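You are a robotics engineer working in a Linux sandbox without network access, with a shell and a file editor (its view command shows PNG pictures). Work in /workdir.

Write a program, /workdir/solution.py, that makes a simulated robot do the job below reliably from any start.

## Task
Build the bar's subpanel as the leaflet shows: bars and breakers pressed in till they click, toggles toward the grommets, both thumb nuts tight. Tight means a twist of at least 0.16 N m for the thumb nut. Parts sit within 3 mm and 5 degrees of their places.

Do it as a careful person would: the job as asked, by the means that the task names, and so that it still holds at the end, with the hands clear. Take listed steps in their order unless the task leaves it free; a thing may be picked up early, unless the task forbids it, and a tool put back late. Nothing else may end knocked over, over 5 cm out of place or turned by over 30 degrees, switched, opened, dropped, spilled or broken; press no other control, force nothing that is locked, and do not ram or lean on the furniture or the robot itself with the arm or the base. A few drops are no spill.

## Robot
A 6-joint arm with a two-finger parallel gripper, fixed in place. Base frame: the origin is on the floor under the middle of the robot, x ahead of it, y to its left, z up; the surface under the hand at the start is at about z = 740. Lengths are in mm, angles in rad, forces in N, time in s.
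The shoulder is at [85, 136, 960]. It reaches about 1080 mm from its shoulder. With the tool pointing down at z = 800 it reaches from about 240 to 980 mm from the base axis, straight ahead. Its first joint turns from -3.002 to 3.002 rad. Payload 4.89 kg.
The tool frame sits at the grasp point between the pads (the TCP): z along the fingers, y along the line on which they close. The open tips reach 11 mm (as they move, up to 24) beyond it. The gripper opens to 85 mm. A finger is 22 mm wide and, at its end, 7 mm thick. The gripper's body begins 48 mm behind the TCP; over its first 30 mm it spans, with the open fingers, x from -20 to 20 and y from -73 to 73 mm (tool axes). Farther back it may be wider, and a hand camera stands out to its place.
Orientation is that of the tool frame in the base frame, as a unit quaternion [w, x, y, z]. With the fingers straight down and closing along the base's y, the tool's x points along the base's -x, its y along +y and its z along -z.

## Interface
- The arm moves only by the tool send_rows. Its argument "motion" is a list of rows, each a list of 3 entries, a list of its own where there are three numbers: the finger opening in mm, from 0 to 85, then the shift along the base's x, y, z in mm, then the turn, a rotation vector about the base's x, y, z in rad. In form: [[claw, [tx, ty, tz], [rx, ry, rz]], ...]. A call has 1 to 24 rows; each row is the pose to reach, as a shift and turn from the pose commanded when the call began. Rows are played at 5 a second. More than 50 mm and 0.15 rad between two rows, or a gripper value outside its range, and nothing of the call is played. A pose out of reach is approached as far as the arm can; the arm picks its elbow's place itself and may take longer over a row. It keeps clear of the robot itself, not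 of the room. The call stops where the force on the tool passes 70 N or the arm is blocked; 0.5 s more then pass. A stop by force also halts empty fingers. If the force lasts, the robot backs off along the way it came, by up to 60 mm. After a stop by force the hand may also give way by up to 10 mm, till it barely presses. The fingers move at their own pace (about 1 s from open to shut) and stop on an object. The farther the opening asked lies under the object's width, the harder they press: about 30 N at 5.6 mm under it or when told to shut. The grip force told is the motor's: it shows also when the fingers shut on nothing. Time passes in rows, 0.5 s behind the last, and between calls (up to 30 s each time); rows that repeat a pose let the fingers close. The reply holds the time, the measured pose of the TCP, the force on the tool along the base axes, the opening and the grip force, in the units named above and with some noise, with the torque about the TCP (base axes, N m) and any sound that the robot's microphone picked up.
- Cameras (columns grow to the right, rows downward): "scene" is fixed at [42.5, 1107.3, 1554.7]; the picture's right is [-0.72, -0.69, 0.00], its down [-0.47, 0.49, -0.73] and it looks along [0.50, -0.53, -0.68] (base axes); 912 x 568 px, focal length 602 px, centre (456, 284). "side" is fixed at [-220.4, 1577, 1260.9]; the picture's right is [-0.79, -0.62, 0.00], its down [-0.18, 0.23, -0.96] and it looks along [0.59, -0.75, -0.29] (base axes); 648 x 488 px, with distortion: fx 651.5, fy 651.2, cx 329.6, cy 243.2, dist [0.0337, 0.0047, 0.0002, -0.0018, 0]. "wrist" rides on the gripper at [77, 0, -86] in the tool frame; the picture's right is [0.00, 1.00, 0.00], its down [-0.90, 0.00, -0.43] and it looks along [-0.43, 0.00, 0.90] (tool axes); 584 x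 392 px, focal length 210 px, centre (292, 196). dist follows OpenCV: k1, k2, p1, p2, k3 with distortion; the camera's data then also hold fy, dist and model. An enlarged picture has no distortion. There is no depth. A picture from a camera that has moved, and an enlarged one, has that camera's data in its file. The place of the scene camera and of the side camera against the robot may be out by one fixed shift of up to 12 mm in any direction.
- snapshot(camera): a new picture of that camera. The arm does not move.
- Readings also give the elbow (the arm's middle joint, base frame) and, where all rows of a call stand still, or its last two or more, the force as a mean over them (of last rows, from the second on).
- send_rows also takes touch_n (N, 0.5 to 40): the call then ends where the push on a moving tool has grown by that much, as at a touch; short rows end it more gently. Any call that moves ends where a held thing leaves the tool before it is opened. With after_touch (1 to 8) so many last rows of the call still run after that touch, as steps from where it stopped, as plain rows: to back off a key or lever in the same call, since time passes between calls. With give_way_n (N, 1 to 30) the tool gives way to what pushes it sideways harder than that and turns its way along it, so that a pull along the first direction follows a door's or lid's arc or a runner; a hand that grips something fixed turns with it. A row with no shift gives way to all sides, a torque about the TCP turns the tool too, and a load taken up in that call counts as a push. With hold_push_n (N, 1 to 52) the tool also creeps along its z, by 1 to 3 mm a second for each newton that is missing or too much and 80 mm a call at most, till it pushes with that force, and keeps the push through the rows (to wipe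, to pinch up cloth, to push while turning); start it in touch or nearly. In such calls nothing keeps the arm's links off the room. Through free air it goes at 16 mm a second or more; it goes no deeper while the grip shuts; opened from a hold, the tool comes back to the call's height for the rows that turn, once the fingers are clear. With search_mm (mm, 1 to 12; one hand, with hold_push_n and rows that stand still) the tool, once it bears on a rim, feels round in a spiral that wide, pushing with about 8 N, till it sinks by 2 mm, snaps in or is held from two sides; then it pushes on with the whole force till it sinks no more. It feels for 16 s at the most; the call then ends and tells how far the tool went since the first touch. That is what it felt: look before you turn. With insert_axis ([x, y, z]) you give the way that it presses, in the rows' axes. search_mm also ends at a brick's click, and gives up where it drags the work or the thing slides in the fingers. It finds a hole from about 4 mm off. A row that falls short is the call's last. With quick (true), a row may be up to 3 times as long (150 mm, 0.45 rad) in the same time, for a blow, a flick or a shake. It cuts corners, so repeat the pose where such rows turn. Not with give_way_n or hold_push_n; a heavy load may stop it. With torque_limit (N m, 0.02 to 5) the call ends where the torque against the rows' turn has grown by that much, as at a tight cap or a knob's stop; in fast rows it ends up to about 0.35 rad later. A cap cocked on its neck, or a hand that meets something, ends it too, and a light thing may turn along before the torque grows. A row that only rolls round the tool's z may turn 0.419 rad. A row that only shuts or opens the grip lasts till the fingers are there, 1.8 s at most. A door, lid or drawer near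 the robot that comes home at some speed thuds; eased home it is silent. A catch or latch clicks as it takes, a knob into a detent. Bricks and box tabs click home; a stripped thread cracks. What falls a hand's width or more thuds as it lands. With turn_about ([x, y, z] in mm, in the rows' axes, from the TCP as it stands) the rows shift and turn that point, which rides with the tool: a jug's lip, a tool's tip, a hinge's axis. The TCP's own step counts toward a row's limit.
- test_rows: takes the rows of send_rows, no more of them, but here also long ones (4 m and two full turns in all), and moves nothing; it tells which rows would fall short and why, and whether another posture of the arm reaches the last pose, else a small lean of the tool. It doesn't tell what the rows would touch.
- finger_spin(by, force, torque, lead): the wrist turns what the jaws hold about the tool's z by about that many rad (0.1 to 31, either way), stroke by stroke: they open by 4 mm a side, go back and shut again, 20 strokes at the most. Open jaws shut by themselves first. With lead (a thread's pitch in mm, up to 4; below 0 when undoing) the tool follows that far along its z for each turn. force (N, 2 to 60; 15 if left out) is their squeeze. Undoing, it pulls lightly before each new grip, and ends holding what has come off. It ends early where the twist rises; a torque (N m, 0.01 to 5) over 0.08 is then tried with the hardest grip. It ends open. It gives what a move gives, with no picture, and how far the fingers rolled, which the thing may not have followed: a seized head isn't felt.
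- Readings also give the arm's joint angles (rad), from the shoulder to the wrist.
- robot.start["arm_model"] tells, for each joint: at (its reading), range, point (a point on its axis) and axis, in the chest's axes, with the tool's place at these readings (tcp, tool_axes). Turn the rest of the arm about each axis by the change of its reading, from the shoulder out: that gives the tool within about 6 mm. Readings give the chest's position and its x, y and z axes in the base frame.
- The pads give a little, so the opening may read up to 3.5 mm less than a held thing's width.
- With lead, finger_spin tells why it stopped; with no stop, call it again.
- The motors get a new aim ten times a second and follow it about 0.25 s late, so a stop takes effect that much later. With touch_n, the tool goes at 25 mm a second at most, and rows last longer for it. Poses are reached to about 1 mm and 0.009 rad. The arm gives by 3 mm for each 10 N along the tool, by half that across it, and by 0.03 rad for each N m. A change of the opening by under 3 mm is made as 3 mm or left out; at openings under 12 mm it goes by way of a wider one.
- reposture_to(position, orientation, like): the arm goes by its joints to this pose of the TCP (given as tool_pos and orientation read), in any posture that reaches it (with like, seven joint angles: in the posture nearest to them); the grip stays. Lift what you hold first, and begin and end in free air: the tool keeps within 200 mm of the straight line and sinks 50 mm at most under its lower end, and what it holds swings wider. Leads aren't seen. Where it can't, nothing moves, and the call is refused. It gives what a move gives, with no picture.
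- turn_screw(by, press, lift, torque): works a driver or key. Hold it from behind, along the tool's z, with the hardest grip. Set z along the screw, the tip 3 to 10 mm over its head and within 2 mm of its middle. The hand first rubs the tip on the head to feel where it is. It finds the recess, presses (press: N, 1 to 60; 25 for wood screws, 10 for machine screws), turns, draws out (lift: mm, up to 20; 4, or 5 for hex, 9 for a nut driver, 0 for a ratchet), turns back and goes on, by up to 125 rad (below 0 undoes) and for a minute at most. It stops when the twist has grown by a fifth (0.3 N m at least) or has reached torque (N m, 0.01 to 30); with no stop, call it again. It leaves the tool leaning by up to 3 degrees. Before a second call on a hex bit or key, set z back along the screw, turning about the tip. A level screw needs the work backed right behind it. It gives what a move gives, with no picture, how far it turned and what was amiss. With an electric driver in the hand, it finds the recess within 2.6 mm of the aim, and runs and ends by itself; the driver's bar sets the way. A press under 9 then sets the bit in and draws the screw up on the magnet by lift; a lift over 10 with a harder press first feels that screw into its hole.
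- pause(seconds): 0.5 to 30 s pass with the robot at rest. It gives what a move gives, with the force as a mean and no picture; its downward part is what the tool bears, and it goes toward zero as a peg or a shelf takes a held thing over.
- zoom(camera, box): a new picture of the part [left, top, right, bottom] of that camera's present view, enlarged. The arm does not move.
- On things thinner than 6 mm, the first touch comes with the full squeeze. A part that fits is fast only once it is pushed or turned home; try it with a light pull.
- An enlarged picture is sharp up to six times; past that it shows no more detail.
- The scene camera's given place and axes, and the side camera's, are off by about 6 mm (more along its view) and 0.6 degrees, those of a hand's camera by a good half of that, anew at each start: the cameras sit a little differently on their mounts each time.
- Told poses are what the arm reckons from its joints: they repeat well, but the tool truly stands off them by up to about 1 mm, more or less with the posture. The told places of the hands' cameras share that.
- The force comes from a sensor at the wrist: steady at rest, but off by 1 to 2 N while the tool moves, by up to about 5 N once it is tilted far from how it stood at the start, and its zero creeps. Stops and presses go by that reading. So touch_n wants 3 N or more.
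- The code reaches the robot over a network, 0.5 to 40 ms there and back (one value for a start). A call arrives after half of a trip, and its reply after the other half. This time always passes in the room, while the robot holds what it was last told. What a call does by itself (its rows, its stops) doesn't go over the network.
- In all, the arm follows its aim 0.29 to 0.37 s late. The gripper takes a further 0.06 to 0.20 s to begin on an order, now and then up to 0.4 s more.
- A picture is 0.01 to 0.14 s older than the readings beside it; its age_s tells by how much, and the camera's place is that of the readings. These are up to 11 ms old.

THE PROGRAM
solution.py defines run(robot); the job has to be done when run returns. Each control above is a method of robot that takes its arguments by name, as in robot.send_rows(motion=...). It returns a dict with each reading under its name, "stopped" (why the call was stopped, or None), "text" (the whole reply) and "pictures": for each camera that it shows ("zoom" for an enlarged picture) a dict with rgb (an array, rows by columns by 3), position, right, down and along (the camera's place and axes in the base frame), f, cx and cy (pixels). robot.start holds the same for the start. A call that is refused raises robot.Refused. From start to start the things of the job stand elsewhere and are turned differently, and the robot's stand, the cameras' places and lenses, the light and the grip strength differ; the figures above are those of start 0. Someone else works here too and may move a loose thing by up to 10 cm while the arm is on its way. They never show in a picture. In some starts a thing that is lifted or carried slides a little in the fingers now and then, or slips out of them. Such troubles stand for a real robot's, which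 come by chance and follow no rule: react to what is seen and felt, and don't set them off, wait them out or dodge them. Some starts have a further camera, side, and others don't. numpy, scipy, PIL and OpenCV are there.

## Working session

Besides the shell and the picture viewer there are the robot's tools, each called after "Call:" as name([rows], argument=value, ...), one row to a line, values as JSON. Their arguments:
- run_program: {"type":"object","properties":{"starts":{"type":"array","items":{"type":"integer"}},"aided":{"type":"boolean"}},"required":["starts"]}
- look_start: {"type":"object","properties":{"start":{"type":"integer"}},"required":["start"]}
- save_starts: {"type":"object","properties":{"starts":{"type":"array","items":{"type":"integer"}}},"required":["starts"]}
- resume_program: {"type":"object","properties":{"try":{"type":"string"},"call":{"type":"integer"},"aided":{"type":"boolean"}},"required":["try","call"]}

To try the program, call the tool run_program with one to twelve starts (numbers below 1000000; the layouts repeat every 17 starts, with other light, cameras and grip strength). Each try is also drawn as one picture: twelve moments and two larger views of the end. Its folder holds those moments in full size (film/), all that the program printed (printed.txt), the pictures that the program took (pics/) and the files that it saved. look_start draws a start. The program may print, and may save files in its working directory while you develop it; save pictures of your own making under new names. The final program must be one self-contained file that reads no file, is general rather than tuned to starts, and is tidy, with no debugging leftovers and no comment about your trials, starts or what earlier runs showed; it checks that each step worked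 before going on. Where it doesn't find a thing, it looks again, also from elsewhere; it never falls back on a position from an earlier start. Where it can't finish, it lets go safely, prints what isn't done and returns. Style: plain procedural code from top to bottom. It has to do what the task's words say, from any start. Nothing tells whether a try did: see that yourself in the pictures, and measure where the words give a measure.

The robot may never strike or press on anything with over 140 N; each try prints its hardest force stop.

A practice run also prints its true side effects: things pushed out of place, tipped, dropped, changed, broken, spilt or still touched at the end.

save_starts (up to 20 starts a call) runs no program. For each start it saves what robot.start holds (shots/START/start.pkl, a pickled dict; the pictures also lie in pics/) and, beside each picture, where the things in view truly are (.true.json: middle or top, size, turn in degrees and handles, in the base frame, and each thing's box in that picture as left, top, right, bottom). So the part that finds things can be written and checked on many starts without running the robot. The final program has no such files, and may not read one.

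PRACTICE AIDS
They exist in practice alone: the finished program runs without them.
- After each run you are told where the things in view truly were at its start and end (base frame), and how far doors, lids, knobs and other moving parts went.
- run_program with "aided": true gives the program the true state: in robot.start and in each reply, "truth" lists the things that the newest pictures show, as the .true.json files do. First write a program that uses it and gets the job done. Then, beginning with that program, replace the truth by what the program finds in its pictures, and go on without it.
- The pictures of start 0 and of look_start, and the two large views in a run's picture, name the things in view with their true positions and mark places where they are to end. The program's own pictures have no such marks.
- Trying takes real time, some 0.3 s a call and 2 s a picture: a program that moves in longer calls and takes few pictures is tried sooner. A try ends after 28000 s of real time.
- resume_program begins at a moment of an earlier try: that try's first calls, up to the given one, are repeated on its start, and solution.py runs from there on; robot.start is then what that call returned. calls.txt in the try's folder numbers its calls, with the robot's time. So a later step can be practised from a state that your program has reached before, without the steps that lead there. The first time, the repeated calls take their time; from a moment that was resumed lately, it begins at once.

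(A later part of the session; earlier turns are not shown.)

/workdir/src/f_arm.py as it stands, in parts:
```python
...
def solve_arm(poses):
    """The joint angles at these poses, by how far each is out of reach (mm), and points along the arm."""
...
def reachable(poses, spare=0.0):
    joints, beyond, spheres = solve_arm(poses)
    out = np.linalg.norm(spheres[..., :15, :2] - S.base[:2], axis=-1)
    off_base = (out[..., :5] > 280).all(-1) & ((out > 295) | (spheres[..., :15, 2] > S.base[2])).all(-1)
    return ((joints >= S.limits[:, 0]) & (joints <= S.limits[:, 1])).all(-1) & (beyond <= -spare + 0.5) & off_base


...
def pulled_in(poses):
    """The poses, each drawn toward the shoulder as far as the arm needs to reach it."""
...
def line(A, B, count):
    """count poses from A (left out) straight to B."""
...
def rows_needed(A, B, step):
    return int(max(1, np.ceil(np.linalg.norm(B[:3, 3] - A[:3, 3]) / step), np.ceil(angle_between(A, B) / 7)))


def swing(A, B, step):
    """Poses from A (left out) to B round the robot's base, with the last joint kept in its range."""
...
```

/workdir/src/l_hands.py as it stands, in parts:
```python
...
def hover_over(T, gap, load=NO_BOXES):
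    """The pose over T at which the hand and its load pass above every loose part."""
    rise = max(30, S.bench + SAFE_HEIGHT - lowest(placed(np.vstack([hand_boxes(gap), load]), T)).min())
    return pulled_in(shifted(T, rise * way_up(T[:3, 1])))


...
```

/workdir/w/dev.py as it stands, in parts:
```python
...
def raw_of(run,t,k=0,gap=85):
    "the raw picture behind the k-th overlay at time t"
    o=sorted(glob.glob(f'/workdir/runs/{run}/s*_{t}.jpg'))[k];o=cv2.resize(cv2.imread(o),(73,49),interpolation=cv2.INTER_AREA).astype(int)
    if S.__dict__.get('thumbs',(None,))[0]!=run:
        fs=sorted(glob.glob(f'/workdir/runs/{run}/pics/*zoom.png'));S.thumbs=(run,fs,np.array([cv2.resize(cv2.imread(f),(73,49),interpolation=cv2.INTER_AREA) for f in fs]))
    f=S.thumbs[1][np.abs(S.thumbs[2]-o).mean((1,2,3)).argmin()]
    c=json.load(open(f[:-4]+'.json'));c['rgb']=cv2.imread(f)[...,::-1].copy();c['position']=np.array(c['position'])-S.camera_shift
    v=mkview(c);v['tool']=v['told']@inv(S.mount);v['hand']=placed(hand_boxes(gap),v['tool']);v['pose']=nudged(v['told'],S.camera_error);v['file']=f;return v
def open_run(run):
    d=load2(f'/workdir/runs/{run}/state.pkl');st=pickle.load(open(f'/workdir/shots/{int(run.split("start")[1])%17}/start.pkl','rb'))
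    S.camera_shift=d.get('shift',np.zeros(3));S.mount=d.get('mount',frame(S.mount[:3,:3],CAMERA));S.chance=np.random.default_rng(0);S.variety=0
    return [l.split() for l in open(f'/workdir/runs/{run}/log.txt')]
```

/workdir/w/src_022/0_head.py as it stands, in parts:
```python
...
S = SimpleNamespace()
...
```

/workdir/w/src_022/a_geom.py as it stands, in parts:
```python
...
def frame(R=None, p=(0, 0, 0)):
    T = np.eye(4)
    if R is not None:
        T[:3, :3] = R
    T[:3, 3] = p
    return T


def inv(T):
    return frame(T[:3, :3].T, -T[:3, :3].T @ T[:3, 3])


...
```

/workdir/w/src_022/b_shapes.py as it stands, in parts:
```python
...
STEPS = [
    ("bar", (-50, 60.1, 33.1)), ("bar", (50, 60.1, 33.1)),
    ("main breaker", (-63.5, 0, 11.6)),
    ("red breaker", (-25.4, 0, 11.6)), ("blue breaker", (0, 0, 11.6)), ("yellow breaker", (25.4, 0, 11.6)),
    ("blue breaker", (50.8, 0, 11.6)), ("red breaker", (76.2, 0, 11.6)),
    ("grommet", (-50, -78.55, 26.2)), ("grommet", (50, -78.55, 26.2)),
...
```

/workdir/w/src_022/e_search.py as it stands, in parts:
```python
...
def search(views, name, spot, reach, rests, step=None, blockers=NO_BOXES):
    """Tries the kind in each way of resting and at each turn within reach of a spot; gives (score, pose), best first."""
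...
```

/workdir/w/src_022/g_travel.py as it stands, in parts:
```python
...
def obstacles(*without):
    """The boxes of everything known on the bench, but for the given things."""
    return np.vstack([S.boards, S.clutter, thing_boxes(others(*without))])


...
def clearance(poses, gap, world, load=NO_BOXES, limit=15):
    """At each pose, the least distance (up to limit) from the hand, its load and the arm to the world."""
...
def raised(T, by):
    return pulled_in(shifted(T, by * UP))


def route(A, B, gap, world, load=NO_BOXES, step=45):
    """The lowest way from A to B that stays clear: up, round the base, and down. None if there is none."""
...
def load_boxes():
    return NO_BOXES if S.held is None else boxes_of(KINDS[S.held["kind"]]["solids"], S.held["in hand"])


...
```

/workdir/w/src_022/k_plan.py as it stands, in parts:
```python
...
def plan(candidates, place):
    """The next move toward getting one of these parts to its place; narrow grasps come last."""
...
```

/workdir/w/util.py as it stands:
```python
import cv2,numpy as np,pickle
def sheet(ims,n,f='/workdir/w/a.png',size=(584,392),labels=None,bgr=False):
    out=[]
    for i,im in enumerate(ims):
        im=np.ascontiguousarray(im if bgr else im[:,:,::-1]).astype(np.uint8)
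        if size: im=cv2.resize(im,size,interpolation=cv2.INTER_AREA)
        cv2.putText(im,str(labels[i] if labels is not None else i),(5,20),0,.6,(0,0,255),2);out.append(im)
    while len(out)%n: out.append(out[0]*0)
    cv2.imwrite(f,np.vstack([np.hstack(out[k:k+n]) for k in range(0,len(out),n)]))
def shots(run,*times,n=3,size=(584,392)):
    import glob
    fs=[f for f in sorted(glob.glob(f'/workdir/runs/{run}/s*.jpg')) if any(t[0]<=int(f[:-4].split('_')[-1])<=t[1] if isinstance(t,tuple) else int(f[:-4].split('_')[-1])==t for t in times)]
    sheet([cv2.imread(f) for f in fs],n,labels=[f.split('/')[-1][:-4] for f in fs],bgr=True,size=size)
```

View /workdir/w/a.png

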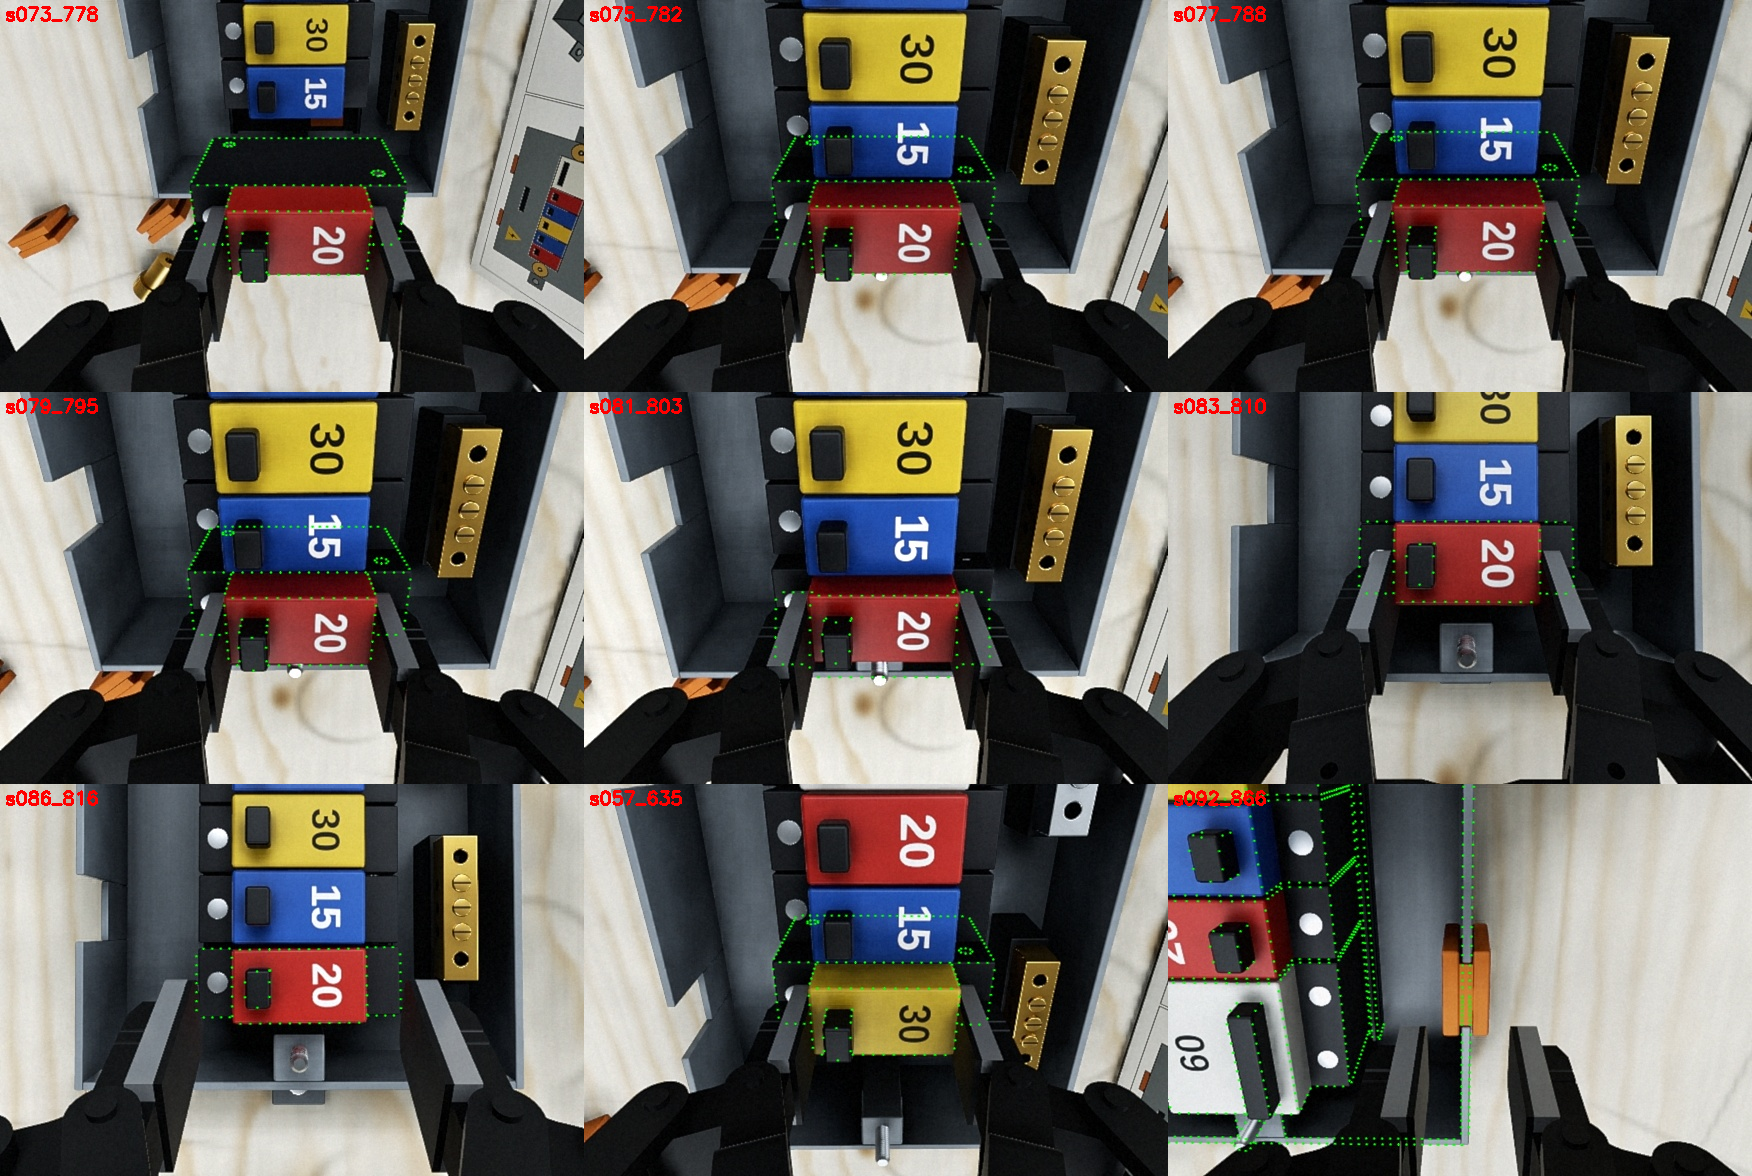

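```bash
cd /workdir && python3 - <<'E'
import glob,re,numpy as np,collections
rows=[]
for f in sorted(glob.glob('runs/0[12]*/log.txt')):
    if int(f[5:8])<15: continue
    L=open(f).read().splitlines();kind=None;n=0
    snaps=sum(l.count('snap') for l in L if 'HEARD' in l); end=[l for l in L if ' END ' in l]
    print(f[5:-8],snaps,end[0].split()[2] if end else '-',end='; ')
    for i,l in enumerate(L):
        w=l.split()
        if len(w)<2: continue
        if w[1]=='take': kind=re.match(r'\S+ take ([a-z ]+) ',l).group(1);n=0
        if w[1]=='held' and '(' in l:
            v=list(map(float,re.search(r'\((.*?)\)',l).group(1).split()));n+=1
            fit=' box ' in L[i+1] if i+1<len(L) else False
            rows.append((f[5:-8],w[0],kind,n,fit,float(w[2]),v))
print()
print(collections.Counter(l.split(' ',2)[2].strip() for f in glob.glob('runs/0[12]*/log.txt') for l in open(f) if ' HEARD ' in l))
for k in ('breaker','bar','grommet','cover','nut'):
  for n in (1,2):
    R=[r for r in rows if k in r[2] and r[4] and r[3]==n];V=np.array([r[6] for r in R])
    print(k,n,len(R),'q',np.percentile([r[5] for r in R],[0,5,50]).round(2),'rotY pct',np.percentile(V[:,4],[1,10,50,90,99]).round(1))
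print('big changes')
for r in rows:
    if np.abs(r[6][:3]).max()>3 or abs(r[6][4])>4: print(r[0][0:3],r[0][9:],r[1],r[2],r[3],'fit' if r[4] else 'down',r[5],*r[6])
E
```

```text
015_start34 8 13; 015_start36 0 0; 015_start38 8 12; 015_start39 8 13; 015_start43 8 9; 015_start46 8 13; 015_start48 8 13; 015_start49 7 13; 016_start52 8 13; 016_start53 8 13; 016_start55 8 13; 016_start57 8 13; 016_start59 8 13; 016_start60 8 13; 016_start62 8 13; 016_start66 0 0; 018_start68 3 -; 018_start71 3 13; 018_start73 0 0; 018_start75 7 13; 018_start78 3 -; 018_start80 8 13; 018_start81 6 13; 018_start84 2 13; 021_start73 0 -; 021_start85 3 -; 021_start88 1 -; 021_start92 8 13; 021_start95 1 -; 021_start97 2 -; 021_start98 0 -; 021_start99 2 -; 022_start102 8 13; 022_start105 8 13; 022_start112 8 9; 022_start114 8 13; 022_start115 8 13; 022_start116 8 13; 022_start117 8 13; 022_start73 8 13; 024_start118 8 13; 024_start120 8 13; 024_start121 8 13; 024_start123 8 13; 024_start125 8 13; 024_start126 9 13; 024_start127 8 13; 024_start128 8 13; 
Counter({'snap': 289, 'snap (heard: snap)': 29, 'thud': 8, 'thud, thud': 2, 'thud (heard: thud)': 1, 'pop, pop': 1})
breaker 1 234 q [0.73 0.83 0.89] rotY pct [-2.1 -0.4  0.   0.4  1.7]
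breaker 2 210 q [0.67 0.72 0.81] rotY pct [-1.8 -1.2 -0.5  0.   0.4]
bar 1 89 q [0.67 0.79 0.92] rotY pct [-1.7 -0.4  1.1  3.4  4.3]
bar 2 89 q [0.67 0.77 0.89] rotY pct [-7.8 -2.1 -0.6  0.6  2.5]
grommet 1 67 q [0.81 0.84 0.91] rotY pct [-2.4 -1.7 -1.3 -1.  -0.5]
grommet 2 64 q [0.8  0.85 0.92] rotY pct [-0.7 -0.2  0.1  0.5  1.2]
cover 1 31 q [0.74 0.78 0.87] rotY pct [-3.4 -0.2  0.   0.3  2.1]
cover 2 31 q [0.72 0.8  0.87] rotY pct [-0.2 -0.1  0.   0.1  0.1]
nut 1 62 q [0.84 0.86 0.94] rotY pct [-0.8 -0.1  0.3  0.7  0.9]
nut 2 62 q [0.85 0.87 0.94] rotY pct [-0.5 -0.2  0.   0.1  0.4]
big changes
015 34 272s grommet 1 down 0.77 -2.0 0.7 2.5 -0.0 -10.5 0.2
015 34 356s grommet 1 down 0.82 -0.7 0.3 4.7 0.0 -1.8 -0.0
015 34 1112s yellow breaker 3 fit 0.63 2.5 -0.0 0.2 0.1 16.2 -0.2
015 36 150s bar 1 down 0.97 0.6 1.4 0.6 0.1 4.6 -0.1
015 36 185s bar 1 fit 0.67 0.0 0.4 4.8 -0.1 -0.1 -0.0
015 36 188s bar 2 fit 0.75 -8.1 0.5 4.2 0.1 -31.3 -0.1
015 38 206s bar 1 fit 0.87 -0.3 0.3 3.3 0.5 1.0 -0.5
015 38 415s main breaker 1 down 0.96 0.7 0.6 5.9 -0.1 2.2 0.2
015 43 141s bar 1 down 0.96 -1.9 1.2 3.1 0.2 -1.8 -0.1
015 43 535s bar 1 down 0.95 -2.1 1.1 3.2 0.3 -1.6 -0.2
015 46 337s bar 1 down 0.98 0.6 0.2 1.9 0.2 4.8 -0.1
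015 46 517s red breaker 1 down 0.91 -0.1 0.6 3.0 0.3 -4.8 -0.2
015 46 628s blue breaker 2 down 0.54 -6.6 0.4 0.3 -0.2 1.6 0.1
015 46 643s blue breaker 3 down 0.95 -9.0 -0.4 8.5 -0.1 -1.7 -0.2
015 46 973s blue breaker 1 fit 0.87 -0.7 0.0 4.3 0.4 1.9 -0.0
015 48 612s blue breaker 3 fit 0.63 -5.7 0.2 -2.2 0.1 -21.9 0.1
015 48 619s blue breaker 4 fit 0.85 2.4 0.1 4.7 -0.1 1.7 -0.1
015 49 365s bar 1 down 0.78 -4.7 -0.4 5.7 0.2 -2.7 -0.2
015 49 527s bar 1 fit 0.76 -0.4 0.2 0.5 -0.1 4.1 0.1
015 49 531s bar 2 fit 0.67 -0.1 -0.1 0.2 -0.0 -4.6 0.0
016 53 172s bar 1 down 0.94 0.5 0.0 2.0 0.0 5.6 -0.0
016 53 260s bar 1 down 0.95 -0.4 -0.5 1.6 -0.0 4.9 -0.0
016 53 394s bar 1 down 0.97 0.9 0.5 1.9 -0.1 5.7 0.2
016 55 188s bar 1 down 0.92 -1.1 0.6 3.1 -0.1 -1.8 0.1
016 57 170s bar 1 down 0.95 -0.4 0.4 4.8 -0.1 0.6 0.3
016 57 680s main breaker 1 fit 0.89 -0.8 -0.4 3.8 0.1 0.5 -0.1
016 57 1063s red breaker 1 fit 0.94 -0.3 0.3 3.5 0.2 -1.2 -0.2
016 59 149s bar 1 down 0.98 0.4 0.5 1.3 -0.1 5.2 0.0
016 60 285s bar 1 down 0.96 -0.2 0.4 1.4 -0.0 5.8 -0.0
018 68 474s bar 1 down 0.96 0.4 0.1 1.0 0.1 5.9 -0.3
018 68 1639s blue breaker 2 down 0.93 0.1 -0.3 6.8 0.1 -0.2 -0.1
018 68 1879s blue breaker 1 fit 0.89 0.3 0.3 3.9 -0.1 -1.5 -0.1
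018 75 197s bar 1 down 0.95 -0.6 -0.2 2.2 -0.1 4.4 0.1
018 75 596s bar 1 down 0.95 -0.9 -0.4 1.3 -0.1 4.5 0.1
018 75 2097s blue breaker 1 fit 0.93 0.3 -0.5 5.7 -0.1 -2.3 -0.3
018 75 2852s red breaker 1 down 0.92 -0.3 0.1 3.3 0.1 -2.7 0.2
018 75 2923s red breaker 1 fit 0.73 -0.3 0.2 11.1 -0.3 -3.2 -0.1
018 75 3136s red breaker 1 fit 0.75 -0.6 0.3 5.0 -0.0 1.8 0.2
018 78 1376s main breaker 1 fit 0.86 -0.1 0.2 4.5 -0.2 -0.8 -0.2
018 78 2073s blue breaker 1 fit 0.93 -0.2 0.3 4.1 -0.1 -1.6 -0.3
018 78 2451s blue breaker 1 fit 0.85 0.2 0.1 5.0 0.3 -0.4 -0.0
018 78 4779s grommet 2 down 0.81 0.8 0.3 -4.3 -0.3 -12.8 0.2
018 80 294s bar 1 down 0.97 -0.7 -0.3 1.2 0.1 4.8 0.1
018 80 365s bar 1 down 0.96 -0.4 -0.3 1.7 0.1 4.8 0.1
018 80 446s bar 1 down 0.97 -1.2 0.3 2.0 -0.1 5.2 0.2
018 80 603s bar 1 down 0.73 -1.2 -0.0 1.9 0.6 -8.2 -1.2
018 80 633s bar 1 down 0.95 0.5 0.4 2.7 0.1 7.6 -0.1
018 80 1119s bar 1 down 0.94 0.5 0.2 1.6 0.2 5.4 -0.2
018 80 1210s main breaker 1 down 0.45 -6.0 0.2 -5.6 0.0 -27.4 -0.1
018 80 1222s main breaker 2 down 0.54 -3.4 0.2 6.3 0.0 4.9 -0.0
018 80 1231s main breaker 3 down 0.68 -6.2 0.4 11.6 0.1 10.6 0.0
018 80 1700s red breaker 1 down 0.93 2.7 0.2 8.3 0.0 2.6 0.1
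018 80 1811s blue breaker 1 down 0.92 4.7 -1.0 8.1 0.1 0.4 -0.3
018 80 2701s blue breaker 1 fit 0.85 -0.6 -0.3 5.7 0.4 2.5 0.0
018 80 2942s red breaker 1 down 0.9 -1.1 -0.4 4.5 -0.1 -2.7 -0.1
018 80 3150s red breaker 3 fit 0.75 -12.3 -0.0 -2.0 -0.1 -24.7 -0.0
018 80 3158s red breaker 4 fit 0.84 3.3 -0.3 4.0 0.1 -0.3 -0.2
018 80 3998s cover 1 fit 0.88 -0.5 -0.1 5.2 0.7 -0.1 -0.3
018 81 310s bar 1 down 0.97 -1.3 0.5 2.0 -0.1 4.3 0.0
018 81 575s bar 1 down 0.94 -0.4 -0.0 5.4 -0.2 -0.6 -0.0
018 81 1537s main breaker 1 down 0.55 4.7 1.6 7.6 0.6 -2.0 -0.0
018 81 1551s main breaker 2 down 0.74 -4.5 -1.5 5.7 0.3 -0.7 -0.3
018 81 2288s blue breaker 2 down 0.94 -0.2 0.7 7.8 0.0 -0.3 -0.1
018 84 321s bar 1 down 0.52 -1.4 -0.6 -0.3 0.2 -11.2 -0.4
021 85 304s grommet 1 down 0.9 0.6 -0.4 -0.7 0.1 4.7 -0.1
021 92 486s bar 1 down 0.95 0.3 0.0 2.2 -0.1 6.0 0.1
022 102 221s bar 1 down 0.97 0.4 -1.5 2.3 -0.1 5.1 0.2
022 105 289s bar 1 down 0.95 -0.4 -0.9 2.3 -0.0 5.4 0.1
022 105 442s bar 1 down 0.93 4.5 0.1 8.2 0.2 -0.6 0.2
022 105 663s red breaker 1 fit 0.88 -1.0 -0.0 9.6 0.2 -0.2 -0.2
022 105 928s blue breaker 1 fit 0.81 0.6 -0.2 4.3 0.0 1.4 0.4
022 105 1202s red breaker 1 down 0.89 -3.1 -0.1 3.9 0.1 -3.4 -0.1
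022 114 255s bar 1 down 0.94 -0.4 -0.2 2.4 -0.2 4.3 0.3
022 115 983s yellow breaker 1 down 0.45 5.3 -0.3 -6.2 0.0 24.7 -0.2
022 115 998s yellow breaker 2 down 0.4 -1.2 -0.6 4.1 -0.0 -6.1 0.1
022 115 1132s yellow breaker 1 fit 0.92 0.6 -0.7 3.7 -0.1 -1.6 0.3
022 115 1293s red breaker 1 fit 0.88 0.3 0.4 10.5 0.2 -0.1 0.7
022 115 1552s cover 1 fit 0.78 -2.5 -0.1 4.1 -0.2 -4.7 0.5
022 116 352s bar 1 down 0.69 1.4 -1.1 -2.6 0.2 4.5 -0.6
022 116 610s bar 1 fit 0.92 0.5 0.2 0.8 0.1 4.2 -0.2
022 117 692s main breaker 1 down 0.92 0.0 -0.0 4.2 -0.0 2.4 0.2
022 73 391s bar 1 down 0.86 0.2 0.5 -0.5 -0.1 -4.6 0.0
022 73 428s bar 1 down 0.93 -0.4 -0.2 2.4 0.7 6.0 -0.8
022 73 1468s yellow breaker 1 fit 0.96 -0.0 0.5 5.5 -0.2 -2.3 -0.1
022 73 2081s cover 1 fit 0.8 1.4 -0.4 5.4 0.8 -0.1 -0.2
024 118 696s red breaker 1 down 0.92 1.4 -0.3 2.6 -0.4 -4.3 0.2
024 120 318s bar 1 down 0.96 0.0 0.3 0.2 -0.3 6.8 0.4
024 121 633s red breaker 1 down 0.86 -0.9 -3.1 -0.1 -0.1 -4.4 -0.1
024 121 768s blue breaker 1 fit 0.92 -0.3 -0.1 5.4 -0.2 -1.4 -0.2
024 121 849s yellow breaker 1 fit 0.95 -0.8 -0.6 4.1 -0.2 -1.7 -0.1
024 123 194s bar 1 down 0.98 0.1 0.4 0.4 -0.0 4.9 -0.1
024 125 1335s thumb nut 1 fit 0.96 -0.5 -0.4 3.2 -0.1 0.2 -0.0
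024 126 803s red breaker 5 fit 0.67 -12.0 0.0 -3.3 0.1 -26.1 -0.0
024 126 810s red breaker 6 fit 0.83 5.9 -0.1 8.4 -0.1 -0.5 -0.0
024 127 158s bar 1 down 0.97 -0.6 -0.9 2.1 0.1 4.2 -0.2
024 127 283s bar 1 down 0.96 -0.7 0.3 1.1 -0.1 4.7 0.1
024 127 786s blue breaker 1 down 0.93 5.6 0.1 8.0 -0.2 0.1 -0.2
024 128 356s bar 1 fit 0.93 0.3 -0.2 0.3 0.0 5.1 -0.1
```

```bash
cd /workdir && awk '{t=$1+0} t>=255 && t<=520' runs/024_start118/log.txt | cut -c1-190; grep -h "SECURE.*\(breaker\|bar\)" runs/02*/log.txt runs/016*/log.txt | awk '{print $(NF-2)}' | sort -n | awk '{a[NR]=$1} END{print NR, a[1],a[2],a[int(NR*.1)],a[int(NR/2)],a[int(NR*.9)],a[NR-5],a[NR-4],a[NR-3],a[NR-2],a[NR-1],a[NR]}'; cat src/c_edges.py | sed -n 1,121p
```

```text
255s box 0.78 0.5 (-0.2 -0.2 0.1 0 -0 -0)
255s inspect bar 0.88 (-50.08 60.08 34.41) 0.32
255s pressing 5.91 0.02
265s tips dz 1.31 dxy (-0.04 0.06) F (-0.2 0.1 1) gap 0 stopped in row 7: the force on the tool ch
267s press dz 0.61 dxy (0.26 -0.04) F (-1.83 2.52 14.21) gap 0 None
269s HEARD snap
269s press dz -0.39 dxy (-0.14 0.06) F (-4.9 7.73 28.96) gap 0 None
275s box 0.77 0.52 (-0.2 -0.1 0.1 0 -0 -0)
275s inspect bar 0.89 (-50.01 59.54 32.94) 0.66
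275s SECURE bar 0.56 -0.16 0.64 True
297s take bar 16.6 0.82 (0 -1.4 0 0 0 0.3) lean 52.16 
306s shut 16.8 26.8 (-0.46 -0.98 2.33)
310s TROUBLE no clear way for the hand (706.1 -498.7 838.3) (-81.05 -116.13 98.2) gap 16.8 None
311s TROUBLE no clear way for the hand (705.4 -499.2 868.7) (-80.34 -115.64 128.6) gap 16.8 None
313s TROUBLE no clear way for the hand (705.5 -499.1 898.5) (-80.44 -115.75 158.4) gap 16.8 None
314s TROUBLE no clear way for the hand (705.6 -499.2 928.8) (-80.53 -115.66 188.7) gap 16.8 None
327s down True -0.46 (-2.8 1.7 3.2) 16.8
354s recheck grommet 0.78
359s take bar 16.6 0.85 (0.7 -0.9 -0.1 0 -0 -0.5) lean 7.58 
366s shut 16.8 26.7 (-0.65 0.4 1.34)
389s held 0.93 (2.6 0.5 -1.6 0.1 1.3 0)
395s down True 1.67 (-0.7 1.1 0.1) 16.8
405s take bar 53.6 0.76 (-0.1 2.5 -0.2 -0 0.1 -0.2) lean 44.59 
412s shut 54 26.6 (0.06 -0.78 -0.87)
420s held 0.89 (-0.7 0.6 2.6 -0.1 -1.7 0.1)
428s down True 0.15 (0.9 -1.9 3) 54
435s take bar 53.6 0.75 (0.9 0.4 -0.1 0 -0 -0.1) lean 0.36 
442s shut 54 26.6 (-0.62 0.16 0.04)
444s TROUBLE the bar slipped out of the fingers (733.5 -458.1 824.7) (-108.32 -156.82 84.59) gap 17.2 stopped in row 5: the held thing left the tool; 
446s after slip 0 21.6 (-0.1 -0.21 -0.85)
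472s recheck grommet 0.79
472s seek bar ((0.71 (-106.63 -155.18 7.12)))
491s take grommet 15.8 0.88 (0.2 -0.7 0 -0 0 0.4) lean 7.48 
500s shut 16 26.5 (-0.35 -0.06 0.2)
505s held 0.92 (-0.4 0.3 -0.1 -0.1 -0.4 0.1)
513s down True -0.07 (-1 -0.2 0.7) 16
201 -0.86 -0.7 -0.01 0.5 1.39 2.43 2.46 2.55 2.88 2.91 4.1
# ---------------------------------------------------------------- fitting shapes to pictures


def cast(solids, eye, rays):
    """The first hit of each ray: its distance, the solid's number (-1 for none) and the normal."""
    origin = eye - solids[:, :3]
    half, round_axis = solids[:, 3:6], solids[:, 6].astype(int)
    rays = np.where(np.abs(rays) < 1e-9, 1e-9, rays)
    mid, span = -origin / rays[:, None], half / np.abs(rays[:, None])
    near, far = mid - span, mid + span
    for m in np.flatnonzero(round_axis >= 0):
        cross = [k for k in range(3) if k != round_axis[m]]
        o, d = origin[m, cross], rays[:, cross]
        a, b = (d * d).sum(1), d @ o
        disc = b * b - a * (o @ o - half[m, cross[0]] ** 2)
        root = np.sqrt(np.maximum(disc, 0))
        near[:, m, cross] = np.where(disc > 0, (-b - root) / a, 1e9)[:, None]
        far[:, m, cross] = ((-b + root) / a)[:, None]
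    enter = near.max(2)
    enter[(enter > far.min(2)) | (enter < 0)] = 1e9
    which = enter.argmin(1)
    rows = np.arange(len(rays))
    depth, face = enter[rows, which], near[rows, which].argmax(1)
    normal = np.zeros_like(rays)
    normal[rows, face] = -np.sign(rays[rows, face])
    curved = (round_axis[which] >= 0) & (face != round_axis[which]) & (depth < 1e9)
    radial = origin[which[curved]] + rays[curved] * depth[curved, None]
    radial[np.arange(len(radial)), round_axis[which[curved]]] = 0
    normal[curved] = unit(radial)
    return depth, np.where(depth < 1e9, which, -1), normal


def outline(solids, eye, step):
    """Points along the solids' edges and round sides, with their directions and solids."""
    points, tangents, owners = [], [], []
    axes = np.eye(3)
    for m, solid in enumerate(solids):
        centre, half, round_axis = solid[:3], solid[3:6], int(solid[6])
        local = eye - centre
        for k in range(3) if round_axis < 0 else [round_axis]:
            i, j = (k + 1) % 3, (k + 2) % 3
            if round_axis < 0:
                offsets = [a * half[i] * axes[i] + b * half[j] * axes[j] for a in (-1, 1) for b in (-1, 1)
                           if a * local[i] > half[i] or b * local[j] > half[j]]
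            else:
                toward = np.arctan2(local[j], local[i])
                spread = np.arccos(min(1, half[i] / (np.hypot(local[i], local[j]) + 1e-9)))
                offsets = [half[i] * (np.cos(a) * axes[i] + np.sin(a) * axes[j])
                           for a in (toward - spread, toward + spread)]
                a = np.linspace(0, 2 * np.pi, max(8, int(6.3 * half[i] / step)), endpoint=False)[:, None] + 0.2
                for end in (-1, 1) if half[k] > 0.3 else (np.sign(local[k]),):
                    points.append(centre + end * half[k] * axes[k] + half[i] * (np.cos(a) * axes[i] + np.sin(a) * axes[j]))
                    tangents.append(np.cos(a) * axes[j] - np.sin(a) * axes[i])
                    owners += [m] * len(a)
            if half[k] < 2.1:
                continue
            count = max(1, int(2 * (half[k] - 1) / step))
            run = ((np.arange(count) + 0.5) / count * 2 - 1)[:, None] * (half[k] - 1) * axes[k]
            for offset in offsets:
                points.append(centre + offset + run)
                tangents.append(np.tile(axes[k], (count, 1)))
                owners += [m] * count
    return np.vstack(points), np.vstack(tangents), np.array(owners)


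def seen_edges(solids, eye, up, step):
    """The edge points that show from eye, with the step in brightness expected across each."""
    points, tangents, owners = outline(solids, eye, step)
    reach = np.linalg.norm(points - eye, axis=1)
    across = unit(np.cross(points - eye, tangents))
    sides = [cast(solids, eye, unit(points + s * 0.35 * across - eye)) for s in (-1, 1)]
    (d0, m0, n0), (d1, m1, n1) = sides
    paint = [np.where(m < 0, NOTHING, solids[m, 7]).astype(int) for m in (m0, m1)]
    differs = (paint[0] != paint[1]) | ((n0 * n1).sum(1) < 0.7) | (np.abs(d0 - d1) > 4)
    keep = differs & (np.minimum(d0, d1) > reach - np.where(solids[owners, 6] < 0, 2.5, 4)) & ((m0 == owners) | (m1 == owners))
    shade = [BRIGHTNESS[p] * np.where(p == NOTHING, 1, 0.6 + 0.4 * (n @ up)) for p, n in zip(paint, (n0, n1))]
    return points[keep], tangents[keep], owners[keep], (shade[1] - shade[0])[keep], (np.maximum(d0, d1) > 1e8)[keep]


def project(view, points):
    local = apply(inv(view["pose"]), points)
    return local[..., :2] / np.maximum(local[..., 2:], 1e-3) * view["f"] + view["centre"]


def sample(image, pixels):
    flat = pixels.reshape(-1, pixels.shape[-2], 2).astype(np.float32)
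    values = cv2.remap(image, flat, None, cv2.INTER_LINEAR, borderMode=cv2.BORDER_REPLICATE)
    return values.reshape(pixels.shape[:-1] + image.shape[2:])


def in_picture(view, pixels, margin=3):
    height, width = view["tone"].shape[:2]
    return ((pixels > margin) & (pixels < [width - 1 - margin, height - 1 - margin])).all(-1)


def match_edges(view, points, tangents, contrast, window):
    """Looks across each edge point, window mm to either side, for the picture's edge.

    Gives the edge's pixel, its normal, its strength, the pixels per mm there, and whether all is burnt out to white.
    """
    pixels = project(view, points)
    along = unit(project(view, points + 0.5 * tangents) - pixels)
    normal = np.stack([-along[:, 1], along[:, 0]], 1)
    scale = view["f"] / np.maximum(apply(inv(view["pose"]), points)[:, 2], 1)
    count = int(np.clip(2 * window * np.median(scale), 4, 90))
    steps = np.arange(-count - 2, count + 3) * 0.5
    line = pixels[:, None] + steps[:, None] * normal[:, None]
    profile = sum(sample(view["tone"], line + s * along[:, None]) for s in (-1.5, 0, 1.5)) / 3
    slope = profile[:, 2:] - profile[:, :-2]
    grey = slope.mean(2)
    strength = np.sqrt(grey ** 2 + 2 * ((slope - grey[..., None]) ** 2).mean(2))
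    against = (np.abs(contrast) > 0.15)[:, None] & (grey * contrast[:, None] < 0)
    strength = strength * np.where(against, 0.3, 1)
    inner = strength[:, 1:-1]
    peaks = np.where((inner >= strength[:, :-2]) & (inner >= strength[:, 2:]), inner, 0)
    best = (np.sqrt(peaks) * np.exp(-0.6 * (steps[2:-2] / steps[-3]) ** 2)).argmax(1)
    rows = np.arange(len(points))
    a, b, c = (strength[rows, best + k] for k in range(3))
    offset = steps[2:-2][best] + 0.25 * np.clip((a - c) / np.minimum(a - 2 * b + c, -1e-6), -1, 1)
    burnt = profile.min((1, 2)) > 0.98
    return pixels + offset[:, None] * normal, normal, peaks[rows, best] * in_picture(view, pixels), scale, burnt
```

```bash
cd /workdir/w && cat > t30.py <<'E'
from dev import *
L=open_run('024_start118')
bars=[t for t in S.things if t['kind']=='bar']
bars[0].update(placed=True,pose=S.box['pose']@frame(None,STEPS[0][1]))
m=plan([bars[1]],STEPS[1][1]);t=m['thing'];print(t['kind'],m['width'],m['down'][:3,3])
A=t['pose']@m['skew']@m['grasp'];t['in hand']=inv(m['grasp']);t['width']=m['width'];S.held=t
A=hover_over(A,m['width'],load_boxes());B=hover_over(m['down']@m['grasp'],m['width'],load_boxes())
print(A[:3,3],solve_arm(A)[0],B[:3,3],solve_arm(B)[0]);print(S.limits.T)
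world,load,gap=obstacles(t),load_boxes(),m['width']
wanted = np.minimum(10, clearance([A, B], gap, world, load) - 1.5);print(wanted)
for extra in (0, 25, 55, 90, 130, 180, 240, 320):
    level = max(A[2, 3], B[2, 3]) + extra
    top_a, top_b = raised(A, level - A[2, 3]), raised(B, level - B[2, 3])
    across = pulled_in(swing(top_a, top_b, 15))
    rise, sink = line(A, top_a, rows_needed(A, top_a, 20)), line(top_b, B, rows_needed(top_b, B, 20))
    j=solve_arm(across)[0]
    print(extra,reachable(across).mean().round(2),clearance(across, gap, world, load).min().round(1),[clearance(l, gap, world, load).min().round(1) for l in (rise,sink)],j.min(0),j.max(0))
E
OMP_NUM_THREADS=1 python3 t30.py
```

```text
grommet 31.2 [ 456.66 -554.55  740.09]
[ 655.89 -412.23  841.46] [-0.79  0.7   1.4   2.11  1.57 -1.93] [ 456.66 -554.55  841.43] [-1.15  0.62  1.56  2.18  1.57 -0.62]
[[-2.87 -1.56  0.12 -1.05  0.45 -2.95]
 [ 2.87  1.85  2.76  4.66  2.42  2.95]]
[10. 10.]
0 1.0 15.0 [np.float64(15.0), np.float64(15.0)] [-1.15  0.62  1.41  2.11  1.57 -1.85] [-0.81  0.7   1.56  2.18  1.57 -0.62]
25 1.0 15.0 [np.float64(15.0), np.float64(15.0)] [-1.15  0.59  1.39  2.06  1.57 -1.85] [-0.81  0.67  1.54  2.12  1.57 -0.62]
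55 1.0 15.0 [np.float64(15.0), np.float64(15.0)] [-1.15  0.55  1.36  2.    1.57 -1.85] [-0.81  0.64  1.51  2.06  1.57 -0.62]
90 1.0 15.0 [np.float64(15.0), np.float64(15.0)] [-1.15  0.51  1.32  1.93  1.57 -1.85] [-0.81  0.6   1.47  1.98  1.57 -0.62]
130 1.0 15.0 [np.float64(15.0), np.float64(15.0)] [-1.15  0.48  1.26  1.84  1.57 -1.85] [-0.81  0.57  1.41  1.89  1.57 -0.62]
180 1.0 15.0 [np.float64(15.0), np.float64(15.0)] [-1.15  0.45  1.17  1.72  1.57 -1.85] [-0.81  0.55  1.32  1.77  1.57 -0.62]
240 1.0 15.0 [np.float64(15.0), np.float64(15.0)] [-1.15  0.43  1.04  1.58  1.57 -1.85] [-0.81  0.54  1.2   1.63  1.57 -0.62]
320 1.0 15.0 [np.float64(15.0), np.float64(15.0)] [-1.15  0.44  0.79  1.36  1.57 -1.85] [-0.81  0.56  0.98  1.42  1.57 -0.62]
peak MB 107 cpu 7
```

```bash
cd /workdir/w && awk '{t=$1+0} t>=100 && t<=255' ../runs/024_start118/log.txt | grep -E "take|down|TROUBLE" | cut -c1-150; cat > t30.py <<'E'
from dev import *
L=open_run('024_start118')
for place in (STEPS[0][1],STEPS[1][1]):
  for k in range(6):
    cand=[t for t in S.things if t['kind']=='bar' and not t['placed']][:1]
    m=plan(cand,place);t=m['thing'];A=t['pose']@m['skew']@m['grasp'];t['in hand']=inv(m['grasp']);t['width']=m['width'];S.held=t
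    P=S.box['pose']@m['place'] if 'place' in m else m['down']
    A=hover_over(A,m['width'],load_boxes());B=hover_over(P@m['grasp'],m['width'],load_boxes())
    world,load,gap=obstacles(t),load_boxes(),m['width']
    r=route(A,B,gap,world,load)
    print(t['kind'],m['width'],A[:3,3],solve_arm(A)[0],B[:3,3],solve_arm(B)[0],r is not None)
    if r is None:
      wanted = np.minimum(10, clearance([A, B], gap, world, load) - 1.5);print(wanted)
      for extra in (0, 25, 55, 90, 130, 180, 240, 320):
        level = max(A[2, 3], B[2, 3]) + extra
        top_a, top_b = raised(A, level - A[2, 3]), raised(B, level - B[2, 3])
        across = pulled_in(swing(top_a, top_b, 15))
        rise, sink = line(A, top_a, rows_needed(A, top_a, 20)), line(top_b, B, rows_needed(top_b, B, 20))
        j=solve_arm(across)[0]
        print(extra,reachable(across).mean().round(2),clearance(across, gap, world, load).min().round(1),[float(clearance(l, gap, world, load).min().round(1)) for l in (rise,sink)],j.min(0),j.max(0))
    S.held=None;t['pose']=P
    if 'place' in m: t['placed']=True;break
v=raw_of('024_start118',297);print(v['tool'][:3,3],solve_arm(v['tool'])[0])
E
OMP_NUM_THREADS=1 python3 t30.py
```

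```text
143s take bar 53.6 0.75 (0.6 -1.1 0 0.1 -0 -0.8) lean 0.26 
165s down False -1.79 (-0.9 0.5 2.3) 54
173s take bar 53.6 0.76 (-1.1 0.8 -0.2 -0 -0 0.5) lean 45.08 
199s down True 0.16 (2.2 -2.1 0.8) 54
212s take bar 53.6 0.78 (-0.2 0.7 -0.1 0.1 0 -0.4) lean 0.26 
bar 53.6 [ 610.25 -482.08  836.43] [-0.9   0.73  1.38  2.1   1.57 -2.34] [ 769.7  -435.15  836.43] [-0.71  0.97  0.92  1.89  1.57 -0.19] True
bar 53.6 [ 758.26 -428.55  838.2 ] [-0.77  0.84  1.62  3.23  1.4  -0.17] [ 762.69 -418.15  836.14] [-0.57  0.89  1.48  3.05  2.01 -2.65] True
bar 53.6 [ 770.2  -438.78  836.93] [-0.71  0.97  0.91  1.88  1.57  0.51] [ 674.51 -670.32  836.94] [-0.98  1.28  0.29  1.57  1.57 -2.54] True
bar 16.6 [ 706.05 -497.3   839.01] [-0.6   1.24  0.51  1.33  2.41 -1.03] [ 585.81 -442.39  839.01] [-0.72  0.76  1.92  3.48  2.09 -2.69] False
[10. 10.]
0 0.8 15.0 [15.0, 15.0] [-0.72  0.76  0.81  1.62  2.09 -2.69] [-0.6   1.1   1.92  3.48  2.43 -1.21]
25 0.8 15.0 [15.0, 15.0] [-0.72  0.71  0.79  1.58  2.09 -2.69] [-0.6   1.08  1.93  3.43  2.43 -1.21]
55 0.8 15.0 [15.0, 15.0] [-0.72  0.64  0.76  1.53  2.09 -2.69] [-0.6   1.05  1.93  3.36  2.43 -1.21]
90 0.8 15.0 [15.0, 15.0] [-0.72  0.57  0.72  1.46  2.09 -2.69] [-0.6   1.03  1.92  3.29  2.43 -1.21]
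130 0.8 15.0 [15.0, 15.0] [-0.72  0.5   0.66  1.38  2.09 -2.69] [-0.6   1.01  1.9   3.19  2.43 -1.21]
180 0.8 15.0 [15.0, 15.0] [-0.72  0.41  0.63  1.29  2.09 -2.69] [-0.6   0.96  1.87  3.07  2.43 -1.21]
240 0.8 15.0 [15.0, 15.0] [-0.72  0.32  0.6   1.2   2.09 -2.69] [-0.6   0.89  1.81  2.92  2.43 -1.21]
320 0.8 15.0 [15.0, 15.0] [-0.72  0.24  0.57  1.07  2.09 -2.69] [-0.6   0.79  1.69  2.72  2.43 -1.21]
bar 53.6 [ 601.38 -456.31  839.14] [-0.73  0.94  0.99  1.49  2.07  2.36] [ 594.78 -407.36  835.36] [-0.64  1.02  0.91  1.19  2.19 -0.57] True
bar 53.6 [ 576.66 -410.55  836.93] [-0.88  0.58  1.64  2.22  1.57  2.09] [ 574.5  -674.51  836.93] [-1.08  1.01  0.83  1.84  1.57  0.5 ] True
[ 705.72 -497.54  837.74] [-0.6   1.25  0.5   1.33  2.41 -1.04]
peak MB 124 cpu 6
```

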